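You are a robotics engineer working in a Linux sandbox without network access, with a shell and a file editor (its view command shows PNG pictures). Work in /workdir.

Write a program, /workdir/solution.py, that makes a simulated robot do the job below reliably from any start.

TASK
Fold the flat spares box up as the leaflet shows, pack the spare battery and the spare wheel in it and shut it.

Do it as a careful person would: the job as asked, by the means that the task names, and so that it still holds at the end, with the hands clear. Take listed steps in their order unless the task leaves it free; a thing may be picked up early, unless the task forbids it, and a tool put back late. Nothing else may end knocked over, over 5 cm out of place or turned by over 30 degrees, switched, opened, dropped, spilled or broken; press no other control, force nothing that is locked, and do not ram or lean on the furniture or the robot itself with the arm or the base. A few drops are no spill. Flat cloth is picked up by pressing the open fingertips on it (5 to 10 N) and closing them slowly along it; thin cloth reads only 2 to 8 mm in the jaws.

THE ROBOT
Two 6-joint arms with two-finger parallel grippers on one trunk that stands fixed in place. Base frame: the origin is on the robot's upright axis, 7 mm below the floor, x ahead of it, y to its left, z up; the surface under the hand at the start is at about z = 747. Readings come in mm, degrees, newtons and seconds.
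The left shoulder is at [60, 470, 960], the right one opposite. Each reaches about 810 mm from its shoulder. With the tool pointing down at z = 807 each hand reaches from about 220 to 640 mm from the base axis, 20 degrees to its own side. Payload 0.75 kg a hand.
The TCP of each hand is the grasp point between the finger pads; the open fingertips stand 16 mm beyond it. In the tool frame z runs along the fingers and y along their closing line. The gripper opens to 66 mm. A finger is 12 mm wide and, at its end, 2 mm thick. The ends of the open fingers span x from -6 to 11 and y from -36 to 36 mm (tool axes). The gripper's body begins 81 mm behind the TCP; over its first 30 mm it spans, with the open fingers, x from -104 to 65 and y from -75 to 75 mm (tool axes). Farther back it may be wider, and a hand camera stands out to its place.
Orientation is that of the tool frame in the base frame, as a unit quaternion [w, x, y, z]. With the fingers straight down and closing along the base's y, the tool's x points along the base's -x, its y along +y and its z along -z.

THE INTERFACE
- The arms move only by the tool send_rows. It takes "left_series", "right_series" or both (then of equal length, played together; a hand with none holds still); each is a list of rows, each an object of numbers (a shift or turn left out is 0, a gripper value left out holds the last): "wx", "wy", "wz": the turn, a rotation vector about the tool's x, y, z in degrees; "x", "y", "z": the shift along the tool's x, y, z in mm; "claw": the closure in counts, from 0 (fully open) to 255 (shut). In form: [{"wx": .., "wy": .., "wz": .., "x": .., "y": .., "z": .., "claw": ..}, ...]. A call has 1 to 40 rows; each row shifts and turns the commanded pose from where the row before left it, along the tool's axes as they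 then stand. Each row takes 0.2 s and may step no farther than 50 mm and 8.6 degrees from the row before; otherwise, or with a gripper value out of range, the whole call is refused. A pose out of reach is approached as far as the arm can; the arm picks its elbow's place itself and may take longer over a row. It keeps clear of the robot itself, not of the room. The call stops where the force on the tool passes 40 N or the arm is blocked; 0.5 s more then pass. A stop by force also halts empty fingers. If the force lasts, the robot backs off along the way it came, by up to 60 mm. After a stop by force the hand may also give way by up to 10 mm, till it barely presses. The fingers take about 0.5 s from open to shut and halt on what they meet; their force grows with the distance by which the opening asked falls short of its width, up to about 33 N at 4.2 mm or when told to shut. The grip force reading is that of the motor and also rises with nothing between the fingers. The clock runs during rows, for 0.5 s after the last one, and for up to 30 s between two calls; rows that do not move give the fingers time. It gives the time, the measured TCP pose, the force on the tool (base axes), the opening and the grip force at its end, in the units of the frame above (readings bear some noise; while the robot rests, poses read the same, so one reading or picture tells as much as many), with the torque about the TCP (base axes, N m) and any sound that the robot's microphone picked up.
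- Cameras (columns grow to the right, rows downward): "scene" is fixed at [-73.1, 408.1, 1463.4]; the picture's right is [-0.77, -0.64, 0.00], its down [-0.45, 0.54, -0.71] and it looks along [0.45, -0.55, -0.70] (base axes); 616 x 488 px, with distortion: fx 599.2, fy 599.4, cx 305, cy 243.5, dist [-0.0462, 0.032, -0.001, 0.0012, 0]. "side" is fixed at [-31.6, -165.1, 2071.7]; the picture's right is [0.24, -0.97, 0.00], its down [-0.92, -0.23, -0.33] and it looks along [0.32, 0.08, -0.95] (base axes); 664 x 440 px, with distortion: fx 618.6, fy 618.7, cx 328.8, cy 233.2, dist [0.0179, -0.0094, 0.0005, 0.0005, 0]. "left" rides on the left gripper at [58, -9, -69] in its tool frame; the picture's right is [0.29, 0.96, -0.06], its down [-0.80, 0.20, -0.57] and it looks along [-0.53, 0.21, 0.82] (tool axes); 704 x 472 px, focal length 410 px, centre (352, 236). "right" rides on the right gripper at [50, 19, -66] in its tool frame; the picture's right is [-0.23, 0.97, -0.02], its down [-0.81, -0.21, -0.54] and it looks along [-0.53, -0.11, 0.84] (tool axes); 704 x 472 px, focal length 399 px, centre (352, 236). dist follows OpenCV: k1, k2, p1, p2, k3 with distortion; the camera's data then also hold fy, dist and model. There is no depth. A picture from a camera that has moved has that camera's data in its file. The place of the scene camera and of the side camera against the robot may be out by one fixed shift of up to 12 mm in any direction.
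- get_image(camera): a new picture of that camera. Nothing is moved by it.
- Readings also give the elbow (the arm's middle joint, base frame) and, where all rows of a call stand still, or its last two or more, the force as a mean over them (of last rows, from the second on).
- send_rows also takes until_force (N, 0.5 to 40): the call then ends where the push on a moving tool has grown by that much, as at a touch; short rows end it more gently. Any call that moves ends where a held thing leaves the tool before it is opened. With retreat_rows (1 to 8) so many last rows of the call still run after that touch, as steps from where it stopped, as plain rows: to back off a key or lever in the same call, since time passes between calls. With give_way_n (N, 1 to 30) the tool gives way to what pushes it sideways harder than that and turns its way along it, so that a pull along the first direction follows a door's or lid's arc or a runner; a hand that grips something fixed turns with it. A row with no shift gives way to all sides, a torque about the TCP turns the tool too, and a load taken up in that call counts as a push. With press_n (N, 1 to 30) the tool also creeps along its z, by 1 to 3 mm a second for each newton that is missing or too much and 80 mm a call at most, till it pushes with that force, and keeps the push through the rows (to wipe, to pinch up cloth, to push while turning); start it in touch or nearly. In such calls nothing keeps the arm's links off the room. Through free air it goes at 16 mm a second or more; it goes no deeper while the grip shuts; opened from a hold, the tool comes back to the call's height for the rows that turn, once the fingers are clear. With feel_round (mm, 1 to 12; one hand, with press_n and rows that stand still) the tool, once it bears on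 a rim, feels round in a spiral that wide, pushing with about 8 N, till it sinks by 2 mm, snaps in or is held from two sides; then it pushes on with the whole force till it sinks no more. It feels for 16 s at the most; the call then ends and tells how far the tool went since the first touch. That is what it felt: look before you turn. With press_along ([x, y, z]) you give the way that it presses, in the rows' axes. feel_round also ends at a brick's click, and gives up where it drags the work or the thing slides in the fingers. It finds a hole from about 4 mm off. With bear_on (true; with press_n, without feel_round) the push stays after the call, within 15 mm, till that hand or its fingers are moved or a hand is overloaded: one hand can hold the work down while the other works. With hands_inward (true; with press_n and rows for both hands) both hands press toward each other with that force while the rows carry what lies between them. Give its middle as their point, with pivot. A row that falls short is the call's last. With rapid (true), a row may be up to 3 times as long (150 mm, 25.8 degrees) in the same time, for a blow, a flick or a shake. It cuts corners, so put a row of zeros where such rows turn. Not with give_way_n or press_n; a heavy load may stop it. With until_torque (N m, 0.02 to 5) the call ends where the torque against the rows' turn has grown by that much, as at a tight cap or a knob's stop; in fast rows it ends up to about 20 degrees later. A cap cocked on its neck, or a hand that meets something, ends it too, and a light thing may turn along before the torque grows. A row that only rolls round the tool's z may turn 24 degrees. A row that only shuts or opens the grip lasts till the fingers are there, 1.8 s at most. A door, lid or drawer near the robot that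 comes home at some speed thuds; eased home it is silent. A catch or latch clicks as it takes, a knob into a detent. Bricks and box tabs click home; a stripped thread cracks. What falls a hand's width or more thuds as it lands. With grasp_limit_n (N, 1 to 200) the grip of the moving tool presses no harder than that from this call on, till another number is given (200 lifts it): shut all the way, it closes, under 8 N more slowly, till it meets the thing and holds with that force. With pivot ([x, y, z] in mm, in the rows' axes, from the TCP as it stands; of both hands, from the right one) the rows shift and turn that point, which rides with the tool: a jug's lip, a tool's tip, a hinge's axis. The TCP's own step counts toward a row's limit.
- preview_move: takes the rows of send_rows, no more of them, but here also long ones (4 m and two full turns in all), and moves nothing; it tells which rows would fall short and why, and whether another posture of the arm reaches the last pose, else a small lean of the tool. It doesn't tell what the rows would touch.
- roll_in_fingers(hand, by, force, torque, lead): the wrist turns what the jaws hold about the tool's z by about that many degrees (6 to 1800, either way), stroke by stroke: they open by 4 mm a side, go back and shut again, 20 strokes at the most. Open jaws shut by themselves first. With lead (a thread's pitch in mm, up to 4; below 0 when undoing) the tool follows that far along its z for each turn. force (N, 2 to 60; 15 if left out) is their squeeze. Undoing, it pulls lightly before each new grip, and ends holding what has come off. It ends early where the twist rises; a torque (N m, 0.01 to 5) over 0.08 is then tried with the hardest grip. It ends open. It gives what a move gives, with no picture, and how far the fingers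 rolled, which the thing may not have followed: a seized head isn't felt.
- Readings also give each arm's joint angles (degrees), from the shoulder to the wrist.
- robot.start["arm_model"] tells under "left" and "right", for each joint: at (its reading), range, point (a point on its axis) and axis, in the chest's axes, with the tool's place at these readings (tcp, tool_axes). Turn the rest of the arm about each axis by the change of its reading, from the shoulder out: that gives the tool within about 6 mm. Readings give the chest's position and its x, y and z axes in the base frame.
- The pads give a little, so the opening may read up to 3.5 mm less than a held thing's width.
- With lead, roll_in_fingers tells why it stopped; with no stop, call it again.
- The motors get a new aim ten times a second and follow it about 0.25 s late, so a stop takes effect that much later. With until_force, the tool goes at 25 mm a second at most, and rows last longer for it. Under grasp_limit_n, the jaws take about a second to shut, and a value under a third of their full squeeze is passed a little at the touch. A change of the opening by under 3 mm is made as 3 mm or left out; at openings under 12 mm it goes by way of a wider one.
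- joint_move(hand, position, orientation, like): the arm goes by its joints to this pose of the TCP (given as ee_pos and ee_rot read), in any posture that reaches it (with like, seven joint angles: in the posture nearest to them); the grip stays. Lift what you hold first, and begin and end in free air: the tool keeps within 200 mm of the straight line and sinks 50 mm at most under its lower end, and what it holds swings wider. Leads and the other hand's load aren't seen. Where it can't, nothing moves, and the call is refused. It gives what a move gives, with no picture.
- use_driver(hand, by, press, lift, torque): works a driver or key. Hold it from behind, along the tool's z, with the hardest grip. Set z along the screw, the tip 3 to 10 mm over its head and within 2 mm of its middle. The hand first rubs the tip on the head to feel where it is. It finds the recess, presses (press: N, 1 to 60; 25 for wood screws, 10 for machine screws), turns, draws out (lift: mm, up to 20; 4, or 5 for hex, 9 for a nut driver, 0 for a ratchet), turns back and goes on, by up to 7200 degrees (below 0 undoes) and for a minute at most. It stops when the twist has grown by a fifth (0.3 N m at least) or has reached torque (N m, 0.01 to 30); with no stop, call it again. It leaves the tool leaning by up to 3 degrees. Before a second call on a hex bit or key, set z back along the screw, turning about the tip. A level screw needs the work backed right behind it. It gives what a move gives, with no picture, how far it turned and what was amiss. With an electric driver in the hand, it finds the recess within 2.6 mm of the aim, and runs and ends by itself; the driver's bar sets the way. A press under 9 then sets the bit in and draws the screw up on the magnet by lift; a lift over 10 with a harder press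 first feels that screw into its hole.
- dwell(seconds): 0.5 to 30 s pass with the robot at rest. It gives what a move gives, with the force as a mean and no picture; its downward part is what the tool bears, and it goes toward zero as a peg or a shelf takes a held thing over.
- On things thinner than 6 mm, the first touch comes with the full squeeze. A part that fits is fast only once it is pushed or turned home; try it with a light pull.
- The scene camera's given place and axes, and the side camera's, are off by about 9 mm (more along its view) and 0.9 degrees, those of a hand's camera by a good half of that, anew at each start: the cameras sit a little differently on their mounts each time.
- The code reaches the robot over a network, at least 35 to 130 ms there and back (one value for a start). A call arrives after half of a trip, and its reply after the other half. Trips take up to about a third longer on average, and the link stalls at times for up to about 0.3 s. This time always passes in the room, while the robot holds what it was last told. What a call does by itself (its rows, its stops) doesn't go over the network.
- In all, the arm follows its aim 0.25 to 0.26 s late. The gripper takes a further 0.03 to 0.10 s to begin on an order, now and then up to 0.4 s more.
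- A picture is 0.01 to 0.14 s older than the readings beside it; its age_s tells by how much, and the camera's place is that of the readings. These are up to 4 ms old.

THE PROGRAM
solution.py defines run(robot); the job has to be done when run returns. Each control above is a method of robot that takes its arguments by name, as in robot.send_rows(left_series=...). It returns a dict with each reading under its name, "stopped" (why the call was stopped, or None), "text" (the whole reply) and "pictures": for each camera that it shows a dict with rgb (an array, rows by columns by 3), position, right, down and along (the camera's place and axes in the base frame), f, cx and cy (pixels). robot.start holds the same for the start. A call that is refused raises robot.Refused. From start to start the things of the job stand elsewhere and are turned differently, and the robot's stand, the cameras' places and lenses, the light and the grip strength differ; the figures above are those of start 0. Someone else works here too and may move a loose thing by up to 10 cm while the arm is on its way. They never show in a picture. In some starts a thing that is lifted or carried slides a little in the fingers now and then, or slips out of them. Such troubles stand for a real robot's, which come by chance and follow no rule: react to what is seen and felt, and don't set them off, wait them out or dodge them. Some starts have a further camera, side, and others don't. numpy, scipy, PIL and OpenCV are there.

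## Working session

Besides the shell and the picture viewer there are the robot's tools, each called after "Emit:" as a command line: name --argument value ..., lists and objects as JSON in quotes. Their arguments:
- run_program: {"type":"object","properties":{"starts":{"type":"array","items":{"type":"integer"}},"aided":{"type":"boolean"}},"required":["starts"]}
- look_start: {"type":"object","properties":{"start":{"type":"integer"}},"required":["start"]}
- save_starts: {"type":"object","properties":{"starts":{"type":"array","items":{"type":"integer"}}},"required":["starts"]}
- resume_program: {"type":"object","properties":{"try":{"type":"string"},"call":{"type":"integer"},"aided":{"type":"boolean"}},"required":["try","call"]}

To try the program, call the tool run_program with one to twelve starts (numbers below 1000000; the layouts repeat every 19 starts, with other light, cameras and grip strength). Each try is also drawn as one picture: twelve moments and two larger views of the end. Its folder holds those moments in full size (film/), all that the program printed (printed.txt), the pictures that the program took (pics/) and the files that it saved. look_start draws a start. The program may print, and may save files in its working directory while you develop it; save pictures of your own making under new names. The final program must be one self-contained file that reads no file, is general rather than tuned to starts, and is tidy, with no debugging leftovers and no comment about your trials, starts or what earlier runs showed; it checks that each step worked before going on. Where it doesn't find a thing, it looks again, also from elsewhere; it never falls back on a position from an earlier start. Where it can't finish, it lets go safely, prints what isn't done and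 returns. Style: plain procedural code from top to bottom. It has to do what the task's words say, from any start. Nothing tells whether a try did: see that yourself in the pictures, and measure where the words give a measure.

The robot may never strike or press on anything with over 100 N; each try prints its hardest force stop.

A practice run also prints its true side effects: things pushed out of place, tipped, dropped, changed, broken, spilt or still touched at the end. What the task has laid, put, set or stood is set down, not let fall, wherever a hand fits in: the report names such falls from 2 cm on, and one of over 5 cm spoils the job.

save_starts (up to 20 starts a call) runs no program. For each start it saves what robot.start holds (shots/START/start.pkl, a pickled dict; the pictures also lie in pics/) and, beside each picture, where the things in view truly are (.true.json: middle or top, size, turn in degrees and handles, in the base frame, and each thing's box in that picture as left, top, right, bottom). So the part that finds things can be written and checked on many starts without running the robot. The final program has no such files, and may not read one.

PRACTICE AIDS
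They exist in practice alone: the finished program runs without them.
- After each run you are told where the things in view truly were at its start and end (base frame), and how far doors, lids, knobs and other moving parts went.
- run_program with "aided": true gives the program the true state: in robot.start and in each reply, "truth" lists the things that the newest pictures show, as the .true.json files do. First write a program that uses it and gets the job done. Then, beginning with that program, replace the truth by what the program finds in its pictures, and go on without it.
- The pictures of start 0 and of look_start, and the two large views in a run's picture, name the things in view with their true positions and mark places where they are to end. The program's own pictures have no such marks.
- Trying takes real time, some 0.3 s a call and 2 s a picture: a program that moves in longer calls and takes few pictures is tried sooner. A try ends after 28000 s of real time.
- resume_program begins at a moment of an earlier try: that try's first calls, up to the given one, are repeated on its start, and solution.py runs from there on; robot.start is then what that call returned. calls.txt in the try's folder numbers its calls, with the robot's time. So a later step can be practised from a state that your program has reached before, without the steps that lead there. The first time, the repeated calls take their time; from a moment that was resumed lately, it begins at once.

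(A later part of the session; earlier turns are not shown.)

```bash
cd /workdir && for f in 28 29 20 22; do echo "#### exp$f"; cat src/exp$f.py; done; ls runs | tail -20; cat runs/057*/out.txt
```

```text
#### exp28
def behind(back, lid, r, lean=48, off=1.5):
    p = apply(crease_frame('back'), ry(back) @ (-48.2 * EX + ry(lid) @ vec(-r, 0, -off)))
    return tool_at(p, rz(state['x'][AT['box'][3]]) @ leaning('right', lean, -90), TIP + 5 * EX * (back + lid < 138))
def main():
    if FROM == 'wings':
        travel('right', tool_at(vec(360, -330, 900), leaning('right', 48, -90)), 0)
        grip_wall('left', 'front', 0, 18, camera=-EX); grip = inv(box_pose()) @ state['left']['want']
        place('left', grip, 355, 95, 0, 14, 3)
        T = behind(-8, 0, 165)
        move('right', shifted(T, -EY * 55), T, step=10); show('under', *L)
        state['x'][AT['tilt']] = 0; T = behind(35, 0, 170); state['x'][AT['tilt']] = -14, 0, 98 * sin(14)
        move('right', T, step=10)
        place('left', grip, 355, 95, 0, 0, 8)
        follow('right', [behind(b, 0, 170) for b in np.linspace(35, 90, 12)[1:]] + [behind(90, l, 170) for l in (4, 8, 12, 15)]); show('up', *L)
        wait(4); show('held', *L)
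        follow('right', [behind(90, l, 170) for l in (10, 5)] + [behind(b, 0, 170) for b in np.linspace(90, 40, 10)]); show('back', *L)
        let_go('left'); state['robot'].get_image(camera='scene'); T = dict(state['robot'].truth); look(); T.update(state['robot'].truth)
        for name, p, c in (('spare wheel', (-35, -25), (330, 280)), ('spare battery', (30, 25), (443, 281))):
            carry('left', tool_at(vec(*c, table_z() + 4), DOWN), tool_at(apply(box_pose(), (*p, 7)), DOWN))
        look(); mark('packed')
    if FROM in ('wings', 'packed'):
        grip_wall('left', 'front', 0, 18, camera=-EX); follow('left', [state['left']['want']], 0, -EZ * 8)
        follow('right', [behind(b, 0, np.interp(b, [60, 90], [170, 60])) for b in np.linspace(40, 90, 16)[1:]]); show('up', *L)
        follow('right', [behind(90, l, 60) for l in np.linspace(0, 25, 6)[1:]]); show('25', *L)
        C = crease_frame('front'); flip = facing(C, -EX)
        follow('left', [jaw(C, (-1.5, 0, 18), 0, flip, g, 1) for g in (14, 20, 26)], (14, 20, 26)); show('open', *L)
        follow('left', [jaw(C, (-2, 0, z), t, flip, 26, 1) for z, t in zip(np.linspace(18, 50, 12).clip(0, 36), np.linspace(0, -48, 12))]); show('stop', *L)
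        for ls in np.linspace(25, 65, 13)[1:].reshape(4, 3): follow('right', [behind(90, l, 60) for l in ls]); show('%d' % ls[-1], *L)
        look(); mark('over')
    C = crease_frame('front'); flip = facing(C, -EX)
    P = lambda a, t, g: jaw(C, vec(193.2, 0, 48.2) + ry(a) @ vec(-153, 0, 1.5), -t, flip, g, -1)
    move('left', shifted(state['left']['want'], (0, 50, 5)), step=10); show('out', *L)
    move('left', shifted(state['left']['want'], (0, 0, 120)), step=20); show('high', *L)
    move('left', P(42, 28, 66), gap=66, step=15); settle('left'); show('above', *L)
    follow('left', [P(a, 28, 66) for a in np.linspace(42, 17, 10)[1:]]); show('17', *L)
    T = behind(90, 0, -8, 35)
    move('right', shifted(state['right']['want'], (0, -75, 10)), shifted(T, -EY * 12), step=12); settle('right'); move('right', T, step=4); show('stop', *L)
    gs = np.linspace(66, 30, 9)[1:]
    play({'left': rows_for('left', [P(17, 28, g) for g in gs], gs - 2, [-EY * n for n in (0, 0, 0, 5, 10, 15, 15, 15)]), 'right': rows_for('right', [T] * 8, 0, [EY * n for n in (0, 0, 0, 5, 10, 15, 15, 15)])}); show('folded', *L)
    follow('left', [P(a, t, 30) for a, t in zip(np.linspace(17, 9, 6), np.linspace(28, 34, 6))], None, -EY * 15); show('in', *L)
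    A = [(9, 28, 31), (9, 22, 33), (9, 15, 36), (9, 8, 42), (9, 0, 50)]
    play({'left': rows_for('left', [P(*a) for a in A], [a[2] for a in A]), 'right': rows_for('right', [T])}); show('free', *L)
    follow('left', [P(a, 0, 50) for a in np.linspace(9, -0.5, 8)[1:]], None, -EZ * 10); show('home', *L)
    wait(3); show('held', *L)
    rise('left'); move('right', shifted(T, (0, -40, 60))); show('off', *L)
    for k in range(3): wait(20); show('wait', *L)
    peek('end', cam='scene'); mark('shut')
#### exp29
def behind(back, lid, r, lean=48, off=1.5):
    p = apply(crease_frame('back'), ry(back) @ (-48.2 * EX + ry(lid) @ vec(-r, 0, -off)))
    return tool_at(p, rz(state['x'][AT['box'][3]]) @ leaning('right', lean, -90), TIP + 5 * EX * (back + lid < 138))
def main():
    if FROM == 'wings':
        travel('right', tool_at(vec(360, -330, 900), leaning('right', 48, -90)), 0)
        grip_wall('left', 'front', 0, 18, camera=-EX); grip = inv(box_pose()) @ state['left']['want']
        place('left', grip, 355, 95, 0, 14, 3)
        T = behind(-8, 0, 165)
        move('right', shifted(T, -EY * 55), T, step=10); show('under', *L)
        state['x'][AT['tilt']] = 0; T = behind(35, 0, 170); state['x'][AT['tilt']] = -14, 0, 98 * sin(14)
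        move('right', T, step=10)
        place('left', grip, 355, 95, 0, 0, 8)
        follow('right', [behind(b, 0, 170) for b in np.linspace(35, 90, 12)[1:]] + [behind(90, l, 170) for l in (4, 8, 12, 15)]); show('up', *L)
        wait(4); show('held', *L)
        follow('right', [behind(90, l, 170) for l in (10, 5)] + [behind(b, 0, 170) for b in np.linspace(90, 40, 10)]); show('back', *L)
        follow('right', [behind(b, 0, np.interp(b, [60, 90], [170, 60])) for b in np.linspace(40, 90, 16)[1:]]); show('up', *L)
        follow('right', [behind(90, l, 60) for l in np.linspace(0, 25, 6)[1:]]); show('25', *L)
        C = crease_frame('front'); flip = facing(C, -EX)
        follow('left', [jaw(C, (-1.5, 0, 18), 0, flip, g, 1) for g in (14, 20, 26)], (14, 20, 26)); show('open', *L)
        follow('left', [jaw(C, (-2, 0, z), t, flip, 26, 1) for z, t in zip(np.linspace(18, 50, 12).clip(0, 36), np.linspace(0, -48, 12))]); show('stop', *L)
        for ls in np.linspace(25, 65, 13)[1:].reshape(4, 3): follow('right', [behind(90, l, 60) for l in ls]); show('%d' % ls[-1], *L)
        look(); mark('over')
    C = crease_frame('front'); flip = facing(C, -EX)
    def P(a, r, t, g=40): return jaw(crease_frame('front'), vec(193.2, 0, 48.2) + ry(a) @ vec(-r, 0, 1.5), -t, flip, g, -1)
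    move('left', shifted(state['left']['want'], (0, 50, 5)), step=10); show('out', *L)
    move('left', shifted(state['left']['want'], (0, 0, 120)), step=20); show('high', *L)
    move('left', shifted(P(18, 166, 28), EZ * 75), gap=40, step=15); settle('left'); show('above', *L)
    move('left', P(18, 166, 28), step=8); show('18', *L)
    T = behind(90, 0, -8, 35)
    move('right', shifted(state['right']['want'], (0, -75, 10)), shifted(T, -EY * 12), step=12); settle('right'); move('right', T, step=4); show('stop', *L)
    y0 = state['x'][AT['box'][1]]
    for a in ((18, 158, 28), (18, 152, 28), (18, 147, 28), (17, 147, 28), (13, 147, 30), (9, 147, 32), (8, 147, 32), (8, 150, 22), (8, 152, 10), (8, 152, 0)):
        state['left']['lead'] -= 0.8 * miss('left'); state['x'][AT['box'][1]] = y0 + miss('right')[1]
        move('left', P(*a), P(*a), step=4); show('%s %s' % (a, state['left']['lead'].round()), *L[:3])
    follow('left', [P(a, 152, 0) for a in np.linspace(8, -0.5, 8)[1:]], None, -EZ * 10); show('home', *L)
    wait(3); show('held', *L)
    rise('left'); move('right', shifted(T, (0, -40, 60))); show('off', *L)
    for k in range(3): wait(20); show('wait', *L)
    peek('end', cam='scene'); mark('shut')
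#### exp20
def jaw(C, p, tilt, flip, gap, finger, lean=0):
    R = ry(tilt) @ rx(lean * flip) @ rz(90 * flip) @ DOWN
    return C @ tool_at(np.asarray(p, float), R, TIP + EY * finger * flip * gap / 2)
def facing(C, way): return -np.sign(C[:3, 1] @ way)
def tsync():
    sync()
    for n in CREASES:
        a = true_angle(n)
        if a is not None: state['x'][AT[n]] = a
def look(): state['robot'].get_image(camera='scene'); tsync()
def show(h, name, flip, l):
    tsync(); C = crease_frame(name); T = inv(C) @ tool_now(h); g = gap_now(h)
    b = state['robot'].truth.get('flat spares box', {})
    print('#%d' % state['robot'].n, l, 'ang', true_angle(name), 'A', apply(T, TIP - EY * flip * g / 2)[::2], 'B', apply(T, TIP + EY * flip * g / 2)[::2], 'g', g, state['reply'][h + '_grasp_force'], (np.array(state['reply'][h + '_force']) @ C[:3, :3]).round(), true_box()[[0, 1, 3]], b.get('tilt'))
def arrive(h, T, gap, up=60, low=8):
    move(h, shifted(T, EZ * up), gap=gap); move(h, shifted(T, EZ * low), step=15); settle(h, .7); move(h, T, step=3)
def pinch_ear(h, side):
    name = side + ' back ear'; look()
    out = box_pose()[:3, :3] @ PANELS[side + ' side'][2]
    C = crease_frame(name, -5 * PANELS[side + ' side'][2][0]); flip = facing(C, out)
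    P = lambda t, g: jaw(C, (6.5, 0, 1.5), t, flip, g, -1)
    arrive(h, P(-2.6, 66), 66); follow(h, [P(-2.6, 66)], push=-EZ * 10); show(h, name, flip, 'down')
    follow(h, [P(-2.6, 64)] + [P(-2.6, 62)] * 4, 50, -EZ * 10, grasp_limit_n=6)
    for ts in np.linspace(0, 52, 15).reshape(3, 5):
        follow(h, [P(t, 60.5) for t in ts], 50, -EZ * 10); show(h, name, flip, 'tilt %d' % ts[-1])
    follow(h, [P(52, 66)] * 2, 66, grasp_limit_n=200)
    move(h, shifted(P(52, 66), EZ * 15), shifted(P(0, 66), EZ * 60), step=12); show(h, name, flip, 'off')
def tilt_by_ear(h, side):
    name = side + ' side'; look()
    e = angle(side + ' back ear')
    C = crease_frame(name, -93 - 28 * cos(e)); flip = facing(C, -EY)
    P = lambda t, z=0: jaw(C @ pose(ry(t)), (-24.6, 0, 3.5 + z), 0, flip, 0, 0)
    arrive(h, P(0), 60); show(h, name, flip, 'down')
    follow(h, [P(0)] * 5, 0, grasp_limit_n=22)
    for ts in np.linspace(0, 56, 17)[1:].reshape(4, 4):
        follow(h, [P(t) for t in ts], 0, -EZ * 3); show(h, name, flip, 'tilt %d ear %s' % (ts[-1], true_angle(side + ' back ear')))
    follow(h, [P(t) for t in (50, 44, 38, 32)], 0)
    follow(h, [P(32, 2), P(32, 5), P(32, 8)], 56, grasp_limit_n=200)
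    move(h, P(32, 40), P(0, 70), step=12); show(h, name, flip, 'off ear %s' % true_angle(side + ' back ear'))
def fork(h, name, W, along, top=48, t0=-8):
    look(); th0 = angle(name)
    C = crease_frame(name, along); flip = facing(C, -EY)
    d = min(21, W * sin(th0) - 1)
    def gap(f): return d * cos(f) / sin(f) + 3 / sin(f) - 0.1 * d
    def P(th, t, g, out=0): return jaw(C, ry(th) @ vec(-W, 0, -1.5) + ry(t) @ vec(0.1 * d - out, 0, -d), t, flip, g, 1)
    f0 = th0 - t0; g0 = gap(f0)
    arrive(h, P(th0, t0, g0 + 14, 7), g0 + 14)
    follow(h, [P(th0, t0, g0)] * 3, 0, grasp_limit_n=9)
    for ks, n in zip(np.linspace(0, 1, 17)[1:].reshape(4, 4), (9, 12, 20, 28)):
        ts = t0 + (top - t0) * np.minimum(ks * 1.3, 1); fs = np.interp(ks, [0, 0.3, 1], [f0, f0 + 6, 84])
        follow(h, [P(f + t, t, gap(f)) for f, t in zip(fs, ts)], 0, -EZ * 3, grasp_limit_n=n)
    follow(h, [P(t + 88, t, 3) for t in np.arange(top, -1, -8)], 0)
    follow(h, [P(88, 0, 3)] * 2, 40, grasp_limit_n=200); move(h, shifted(state[h]['want'], EZ * 50)); show(h, name, flip, 'off')
def bend(h, name, W, along, plan, d=24):
    look(); th0 = angle(name)
    C = crease_frame(name, along); flip = facing(C, -EY)
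    P = lambda th: jaw(C, ry(th) @ vec(d - W, 0, 0), th - 90, flip, 0, 0)
    arrive(h, P(90), 45, 50); follow(h, [P(90)] * 3, 0)
    cur = 90
    for th, wait in plan:
        follow(h, [P(t) for t in np.linspace(cur, th, 8)[1:]], 0, -EZ * 3); cur = th
        if wait: state['reply'] = state['robot'].dwell(seconds=wait)
        print('   at', th, wait, true_angle(name), state['reply'][h + '_torque'])
    follow(h, [P(t) for t in np.linspace(cur, 90, 8)[1:]], 0)
    follow(h, [P(90)] * 2, 45); move(h, shifted(state[h]['want'], EZ * 50)); show(h, name, flip, 'off')
def main():
    h = 'right'
    for side in ('near', 'far'):
        fork(h, side + ' side', 48, 0)
    mark('forked')
    bend(h, 'near side', 48, 0, [(138, 30)])
    bend(h, 'far side', 48, 0, [(138, 0)])
    bend(h, 'near side', 48, 0, [(138, 30)])
    bend(h, 'far side', 48, 0, [(138, 0), (90, 0), (138, 0), (90, 0), (138, 0)])
    peek('end', cam='scene')
    state['reply'] = state['robot'].dwell(seconds=30); state['reply'] = state['robot'].dwell(seconds=30)
    peek('end', cam='scene'); mark('sides')
#### exp22
def jaw(C, p, tilt, flip, gap=0, finger=0, lean=0):
    R = ry(tilt) @ rx(lean * flip) @ rz(90 * flip) @ DOWN
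    return C @ tool_at(np.asarray(p, float), R, TIP + EY * finger * flip * gap / 2)
def facing(C, way): return -np.sign(C[:3, 1] @ way)
def tsync():
    sync()
    for n in CREASES:
        a = true_angle(n)
        if a is not None: state['x'][AT[n]] = a
def look():
    for c in state['fixed'][::-1][:1]: state['robot'].get_image(camera=c); tsync()
def show(l, *names):
    b = state['robot'].truth.get('flat spares box', {}); r = state['reply']
    print('#%d' % state['robot'].n, l, [true_angle(n) for n in names], true_box()[[0, 1, 3]], b.get('tilt'), *['| %s g%.0f/%.0f F%s m%s' % (h[0], gap_now(h), r[h + '_grasp_force'], np.round(r[h + '_force']).astype(int), miss(h).round().astype(int)) for h in HANDS])
def arrive(h, T, gap, up=60, low=8):
    travel(h, shifted(T, EZ * up), gap); move(h, shifted(T, EZ * low), step=15); settle(h, .7); move(h, T, step=4)
def wait(s): state['reply'] = state['robot'].dwell(seconds=s)
def hold(h, p, n=14, lean=20, yaw=-90):
    R = box_pose()[:3, :3] @ leaning(h, lean, yaw)
    T = tool_at(apply(box_pose(), (*p, CARD)), R, TIP + 5 * EX * np.clip(-R[2, 0] * 20, -1, 1))
    arrive(h, T, 0, 80); follow(h, [T] * 2, push=-EZ * n)
def rise(h, up=80): move(h, shifted(state[h]['want'], EZ * up), step=15)
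def let_go(h, up=60, gap=40):
    follow(h, [state[h]['want']] * 2, gap); rise(h, up)
def grip_wall(h, name, along, r=18, lean=0, camera=None):
    C = crease_frame(name, along); camera = -MIRROR[h] * EY if camera is None else camera
    T = jaw(C, (0, 0, r), 0, facing(C, camera), lean=lean)
    arrive(h, T, 40, 70, 38); follow(h, [T] * 3, 0)
def swing(h, point, axis, angles, **o):
    T = state[h]['want']
    return follow(h, [about(point, axis * a) @ T for a in angles], **o)
def drag(h, x, y, yaw):
    B = box_pose(); T = inv(B) @ state[h]['want']; G = pose(rz(yaw), (x, y, table_z()))
    follow(h, [between(B, G, t, np.zeros(3)) @ T for t in np.linspace(0, 1, 16)[1:]]); state['x'][AT['box']] = x, y, table_z(), yaw
def ear_in(h, name, top=140):
    look()
    C = crease_frame(name); s = np.sign(PANELS[name][1][0])
    up = C[:3, 1] * np.sign(C[2, 1]); out = C[:3, :3] @ ry(angle(name)) @ -EX
    R = np.c_[out, np.cross(-up, out), -up]
    T = tool_at(C[:3, 3] + out * 31 + up * 1, R)
    arrive(h, T, 36, 60, 28); follow(h, [T] * 3, 0); show('grip', name)
    swing(h, C[:3, 3], C[:3, 1], np.linspace(0, top - angle(name), 20)[1:]); wait(5); show('in', name)
    swing(h, C[:3, 3], C[:3, 1], np.linspace(0, 85 - top, 8)[1:]); let_go(h, gap=30); show('off', name)
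def tip(h, name, top):
    C = crease_frame(name)
    for k in range(3): swing(h, C[:3, 3], -C[:3, 1], np.linspace(0, top / 3, 5)[1:]); show('tip', name)
    wait(8); swing(h, C[:3, 3], C[:3, 1], np.linspace(0, top * .4, 5)[1:]); show('back', name)
    rise(HANDS[h == 'left'])
    swing(h, C[:3, 3], C[:3, 1], np.linspace(0, top * .6, 7)[1:]); let_go(h); show('off', name)
def fork(h, name, W, along, top, camera, push=3, names=None):
    look(); th0 = angle(name); N = names or (name,)
    C = crease_frame(name, along); flip = facing(C, camera)
    d = min(21, apply(C, ry(th0) @ vec(-W, 0, 0))[2] - table_z() - 2.5)
    def gap(f): return d * cos(f) / sin(f) + 3 / sin(f) - 0.1 * d
    def P(th, t, g, out=0): return jaw(C, ry(th) @ vec(-W, 0, -1.5) + ry(t) @ vec(0.1 * d - out, 0, -d), t, flip, g, 1)
    f0 = 33; t0 = th0 - f0; g0 = gap(f0)
    arrive(h, shifted(P(th0, t0, g0 + 24), C[:3, 0] * (-14, -14, 0)), g0 + 24); show('down d %.0f' % d, *N)
    follow(h, [P(th0, t0, g0)] * 3, 0, grasp_limit_n=9); show('shut', *N)
    for ks, n in zip(np.linspace(0, 1, 17)[1:].reshape(4, 4), (12, 16, 20, 28)):
        ts = t0 + (top - 84 - t0) * np.minimum(ks * 1.3, 1); fs = np.interp(ks, [0, 0.3, 1], [f0, f0 + 6, 84])
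        follow(h, [P(f + t, t, gap(f)) for f, t in zip(fs, ts)], 0, -EZ * push, grasp_limit_n=n); show('fork %d' % (fs[-1] + ts[-1]), *N)
def spot(f, r, i, d=40, off=3, y=0): return ry(f) @ (-48 * EX + ry(r) @ (-6.7 * EX + ry(i) @ vec(-d, y, -off)))
def lift_front(h, along):
    C = crease_frame('front', along); flip = facing(C, -EX)
    P = lambda f, phi: jaw(C, spot(f, 5, phi - f - 5, 25, 0), phi - 88, flip)
    for a in ((30, 118), (50, 120), (70, 120), (88, 120)): move(h, P(*a), step=6); show('lift %s' % (a,), *N)
    wait(3)
    move(h, P(70, 112), P(52, 98), step=8); show('back', *N)
    follow(h, [state[h]['want']] * 2, 30, grasp_limit_n=200); move(h, state[h]['want'] @ pose(p=-EZ * 40)); show('off', *N)
N = ('front', 'rim', 'inner', 'near side', 'far side', 'near front ear', 'far front ear')
def roll_front(h='left'):
    look(); C = crease_frame('front'); flip = facing(C, -EX)
    P = lambda p, t, g=0: jaw(C, p, t, flip, g, -1)
    a0 = vec(angle('front'), angle('rim'), angle('inner'))
    arrive(h, P(spot(*a0) - 15 * EX, -25, 56), 56, 35); show('behind', *N)
    move(h, P(spot(*a0), -25, 56), step=8)
    for a, g in (((70, 6, 60), 56), ((88, 12, 78), 50), ((89, 30, 80), 49)):
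        move(h, P(spot(*a), -25, g), gap=g, step=7); show('to %s' % (a,), *N)
    for a, t in (((89, 45, 82), -20), ((89, 58, 84), -12), ((89, 65, 90), -4)):
        p = spot(*a, 40, 1.5); g = (p[0] + 2) / cos(t)
        move(h, P(p, t, g), gap=0, step=5, push=-EZ * 5, grasp_limit_n=8); show('to %s' % (a,), *N)
    follow(h, [jaw(C, (3.3, 0, 9), 0, flip)] * 4, 0, grasp_limit_n=25); show('squeeze', *N)
    wait(3); show('wait', *N)
def seat():
    look(); C = crease_frame('front'); flip = facing(C, -EX)
    move('left', about(apply(C, (3, 0, 12)), box_pose()[:3, 1] * 15) @ state['left']['want'], step=6, grasp_limit_n=8); show('light', *N)
    rise('right', 90)
    R = box_pose()[:3, :3] @ ry(-15) @ leaning('right', 25, -90)
    T = tool_at(apply(box_pose(), (-72, 96.6 - 5, 54)), R)
    arrive('right', T, 0, 30); show('there', *N)
    for n in (10, 18, 26): follow('right', [T] * 5, 0, -EZ * n); show('press %d' % n, *N)
    wait(4); show('wait', *N)
    follow('left', [state['left']['want']] * 8, 0, grasp_limit_n=20); show('squeeze', *N)
    wait(4); show('wait', *N)
    follow('left', [state['left']['want']] * 2, 50, grasp_limit_n=200); show('open', *N)
    wait(4); show('wait', *N)
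    rise('right', 40); show('off', *N)
    state['robot'].get_image(camera='left')
def flatten(h, name, along, W, top, secs):
    C = crease_frame(name, along); R = box_pose()[:3, :3] @ leaning(h, 15, -90)
    P = lambda th: tool_at(apply(C, ry(th) @ vec(10 - W, 0, -3)), R)
    arrive(h, P(angle(name) - 25), 0, 60)
    follow(h, [P(t) for t in np.linspace(angle(name) - 25, 135, 9)]); show('135', name)
    for t, n in ((145, 6), (152, 9), (top, 12)):
        follow(h, [P(t)] * 2, push=-EZ * n); show(str(t), name, name[:-4] + 'front ear', name[:-4] + 'back ear')
    wait(secs); show('held', name)
    follow(h, [P(t) for t in np.linspace(top, 65, 9)]); rise(h, 50); show('off', name, name[:-4] + 'front ear', name[:-4] + 'back ear')
def main():
    if FROM == 'sides':
        state['robot'].get_image(camera='scene'); T = dict(state['robot'].truth)
        for name, x in (('spare wheel', 330), ('spare battery', 440)):
            t = T[name]
            R = rz((t['yaw'] + 90) % 180 - 90 if 'batt' in name else 0) @ DOWN
            carry('left', tool_at(vec(*t['centre'][:2], table_z() + 4), R), tool_at(vec(x, 280, table_z() + 4), DOWN))
        look(); grip_wall('right', 'near side', -40); drag('right', 345, 10, 0); let_go('right'); look(); mark('moved')
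    if FROM in ('sides', 'moved'):
        hold('left', (0, 50), 14)
        flatten('right', 'near side', -50, 48, 158, 6); flatten('right', 'far side', -50, 48, 158, 6); rise('left'); look(); mark('flat')
    if FROM in ('sides', 'moved', 'flat'):
        hold('right', (0, -60), 10)
        ear_in('left', 'near front ear'); ear_in('left', 'far front ear'); rise('right')
        look(); grip_wall('right', 'near side', -65, lean=10); hold('left', (0, 115), 12, 30, 90); tip('right', 'front', 28)
        look(); mark('tipped')
    if FROM not in ('hook', 'closed'):
        fork('left', 'inner', 46, 30, 92, -EX, 6, N[:3]); look(); hold('right', (-45, -40), 18, 30); lift_front('left', 30); mark('hook')
    if FROM != 'closed': roll_front(); mark('closed')
    seat(); peek('end', cam='scene'); mark('front')
038_start10
039_start10
040_start10
041_start10
042_start10
043_start10
044_start10
045_start10
046_start10
047_start10
048_start10
049_start10
050_start10
051_start10
052_start10
053_start10
054_start10
055_start10
056_start10
057_start10
#481 placed [-2.2, -1.1] [356.4 101.2  -0.3] 11 | l g9/21 F[ 8 -5  1] m[-1  0 -1] | r g0/16 F[10  0 -3] m[-2  1  1]
#482 under [-2.2, -1.1, 72.1, 93.8, 102.0, 84.6, 85.2] [356.4 101.2  -0.3] 11 | l g9/21 F[ 7 -5 -1] m[-1  0 -1] | r g0/16 F[-6 -3  4] m[-2  0  1]
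#485 placed [19.6, 13.0] [356.2 101.    0. ] 4 | l g9/22 F[-5  8  7] m[-2  1 -2] | r g0/16 F[-1 -1 -7] m[-2  0  1]
#486 up [90.5, 12.5, 72.1, 93.8, 101.9, 90.0, 90.0] [356.6 101.    0.2] 2 | l g9/21 F[-4  5  8] m[-2  1 -2] | r g0/16 F[ -6 -10   1] m[0 0 0]
#487 held [90.5, 12.7, 72.1, 93.8, 101.9, 90.0, 90.0] [356.6 101.2   0.2] 2 | l g9/22 F[-5  6  8] m[-2  1 -2] | r g0/16 F[ -7 -11   0] m[0 0 0]
#488 back [40.9, 0.2, 72.1, 93.8, 101.9, 87.4, 88.0] [356.4 101.2   0.2] 0 | l g8/21 F[-4  5  7] m[-2  1 -2] | r g0/16 F[2 2 3] m[0 1 2]
#489 up [86.9, 4.2, 72.1, 93.8, 101.9, 89.4, 89.4] [356.4 101.2   0.2] 0 | l g8/21 F[-5  4  7] m[-2  1 -2] | r g0/16 F[-6 -8  3] m[-2 -1  1]
#490 25 [90.5, 20.2, 72.1, 93.8, 101.9, 90.1, 90.1] [356.4 101.2   0.2] 0 | l g8/21 F[-4  5  7] m[-2  1 -2] | r g0/16 F[ -6 -11   4] m[ 0 -3  3]
#491 open [90.5, 19.6, 72.0, 93.8, 101.9, 90.1, 90.1] [358.6 104.2   0.2] 0 | l g27/1 F[-6 10  2] m[-1  3 -2] | r g0/17 F[ -6 -12   3] m[-1 -2  2]
#492 stop [90.5, 21.4, 72.0, 93.8, 101.9, 90.1, 90.1] [356.6 101.6  -0.9] 0 | l g26/1 F[2 0 4] m[ 0  1 -1] | r g0/16 F[ -6 -10   4] m[-1 -2  2]
#493 35 [90.5, 29.9, 72.0, 93.8, 101.9, 90.1, 90.1] [357.  101.6  -0.8] 0 | l g26/1 F[1 0 3] m[ 0  1 -1] | r g0/16 F[-5 -9  5] m[ 0 -2  4]
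#494 45 [90.5, 41.2, 72.0, 93.8, 101.9, 90.1, 90.1] [357.2 101.6  -0.8] 0 | l g26/1 F[2 0 4] m[ 0  1 -1] | r g0/16 F[ -6 -11   5] m[0 0 3]
#495 55 [90.5, 51.8, 72.0, 93.8, 101.9, 90.1, 90.1] [357.8 102.2  -0.6] 0 | l g26/1 F[2 1 2] m[ 0  1 -1] | r g0/16 F[ -6 -12   5] m[ 1 -1  3]
#496 65 [90.5, 62.9, 72.0, 93.8, 101.9, 90.1, 90.1] [357.8 102.2  -0.6] 0 | l g26/1 F[1 1 4] m[ 0  1 -1] | r g0/16 F[ -6 -10   4] m[ 2 -1  3]
MARK over 497 t 970.6
#498 out [90.5, 62.2, 72.0, 93.8, 101.8, 90.0, 90.1] [357.5 103.9  -0.5] 0 | l g26/0 F[ 7 -2 -9] m[ 0 -2  0] | r g0/17 F[-4 -8  5] m[1 0 4]
#499 high [90.5, 62.2, 72.0, 93.8, 101.8, 90.0, 90.0] [357.5 103.9  -0.5] 0 | l g26/0 F[ 0  0 -7] m[3 2 0] | r g0/16 F[-4 -7  6] m[1 0 4]
#500 above [90.5, 62.1, 72.0, 93.8, 101.8, 90.0, 90.0] [357.4 104.4  -0.3] 0 | l g40/0 F[-8  4 -1] m[1 0 0] | r g0/16 F[-5 -7  5] m[1 0 4]
#501 18 [90.5, 70.8, 72.1, 93.8, 101.8, 90.0, 90.0] [356.6 101.4  -0.3] 0 | l g40/0 F[1 0 4] m[-1 -1  3] | r g0/16 F[-4 -6  4] m[0 1 3]
#504 stop [90.5, 71.0, 72.3, 93.8, 101.8, 90.0, 90.0] [356.7 101.1  -0.6] 0 | l g40/0 F[ 1 -1  5] m[-1 -1  2] | r g0/16 F[ -9 -10   3] m[ 0 -1  0]
#505 (18, 158, 28) [ 1.  1. -2.] [90.3, 72.2, 85.5] [357.7 101.4  -1. ] 0 | l g40/0 F[-6  6  4] m[ 0  1 -1] | r g0/16 F[-7 -9  4] m[ 0 -1 -1]
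#506 (18, 152, 28) [ 1. -0. -1.] [90.2, 72.1, 98.6] [357.7 101.4  -1. ] 0 | l g40/0 F[-7  7  2] m[0 1 0] | r g0/16 F[ -8 -10   4] m[ 0 -1 -1]
#507 (18, 147, 28) [ 0. -1. -1.] [90.1, 72.5, 108.5] [357.7 101.4  -1. ] 0 | l g41/1 F[-6  8  4] m[0 1 0] | r g0/17 F[-7 -9  2] m[ 0 -1 -1]
#508 (17, 147, 28) [ 0. -1. -1.] [90.0, 73.1, 108.6] [358.4 101.4  -0.9] 0 | l g40/1 F[1 1 5] m[1 0 1] | r g0/17 F[-6 -9  4] m[ 0 -1 -1]
#509 (13, 147, 30) [-0. -1. -2.] [90.1, 77.3, 110.2] [358.7 101.4  -1. ] 0 | l g40/0 F[0 1 5] m[ 1 -1  0] | r g0/16 F[-7 -8  3] m[ 0 -1 -1]
#510 (9, 147, 32) [-1. -1. -2.] [90.3, 80.7, 106.7] [356.6 101.4  -0.3] 0 | l g41/2 F[2 0 5] m[-1  0  0] | r g0/16 F[-7 -8  3] m[ 0 -1 -1]
#511 (8, 147, 32) [-0. -1. -2.] [90.3, 81.8, 105.5] [356.6 101.4  -0.3] 0 | l g41/2 F[0 1 3] m[-1  0  0] | r g0/17 F[-6 -9  4] m[ 0 -1 -1]
#512 (8, 150, 22) [ 1. -1. -2.] [89.9, 82.5, 94.4] [358.4 101.6  -0.3] 0 | l g40/0 F[-1  1 -8] m[-1  0 -1] | r g0/16 F[-7 -7  3] m[ 0 -1 -1]
#513 (8, 152, 10) [ 1. -1. -1.] [89.6, 82.8, 94.1] [358.4 101.6  -0.3] 0 | l g40/0 F[-7  6  2] m[ 0 -1 -1] | r g0/16 F[-6 -8  4] m[ 0 -1 -1]
#514 (8, 152, 0) [ 1. -1. -1.] [89.0, 83.1, 93.4] [358.4 102.4  -0.3] 0 | l g40/0 F[-7  7  1] m[ 1 -1  0] | r g0/16 F[-6 -8  3] m[ 0 -1 -1]
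#515 home [88.3, 92.7, 87.3, 93.8, 101.8, 89.5, 89.5] [357.6 102.6  -0.3] 0 | l g41/2 F[-4  1 24] m[-4  3  0] | r g0/16 F[-6 -9  3] m[ 0 -1 -1]
#516 held [88.3, 92.7, 87.3, 93.8, 101.8, 89.5, 89.5] [357.6 102.6  -0.3] 0 | l g41/2 F[-1 -1 24] m[-4  3  0] | r g0/16 F[-6 -8  3] m[ 0 -1 -1]
#518 off [87.4, 92.3, 87.2, 93.8, 101.8, 89.4, 89.4] [357.6 103.4  -0.3] 0 | l g40/0 F[ 0  1 -6] m[ 0 -1  1] | r g0/16 F[ 7  7 -5] m[0 2 1]
#519 wait [87.4, 92.3, 87.2, 93.8, 101.8, 89.4, 89.4] [357.6 103.4  -0.3] 0 | l g40/0 F[ 0 -1 -7] m[ 0 -1  1] | r g0/16 F[ 7  9 -5] m[0 1 1]
#520 wait [87.4, 92.3, 87.2, 93.8, 101.8, 89.4, 89.4] [357.6 103.4  -0.3] 0 | l g40/0 F[-1  0 -6] m[ 0 -1  1] | r g0/17 F[ 7  9 -5] m[0 1 1]
#521 wait [87.4, 92.3, 87.2, 93.8, 101.8, 89.4, 89.4] [357.6 103.4  -0.3] 0 | l g40/0 F[ 0  0 -6] m[ 0 -1  1] | r g0/17 F[ 7  8 -6] m[0 1 1]
  T#522 end box [358.0, 103.0, 736.0] 0.0 tilt 0 rim 88.2, back 87.4, flap 87.2, inner 90.9, far back ear 89.4, lid 92.3, far wing 101.8, near wing 93.8, far side 89.4, near side 89.5
MARK shut 522 t 1069.0
```

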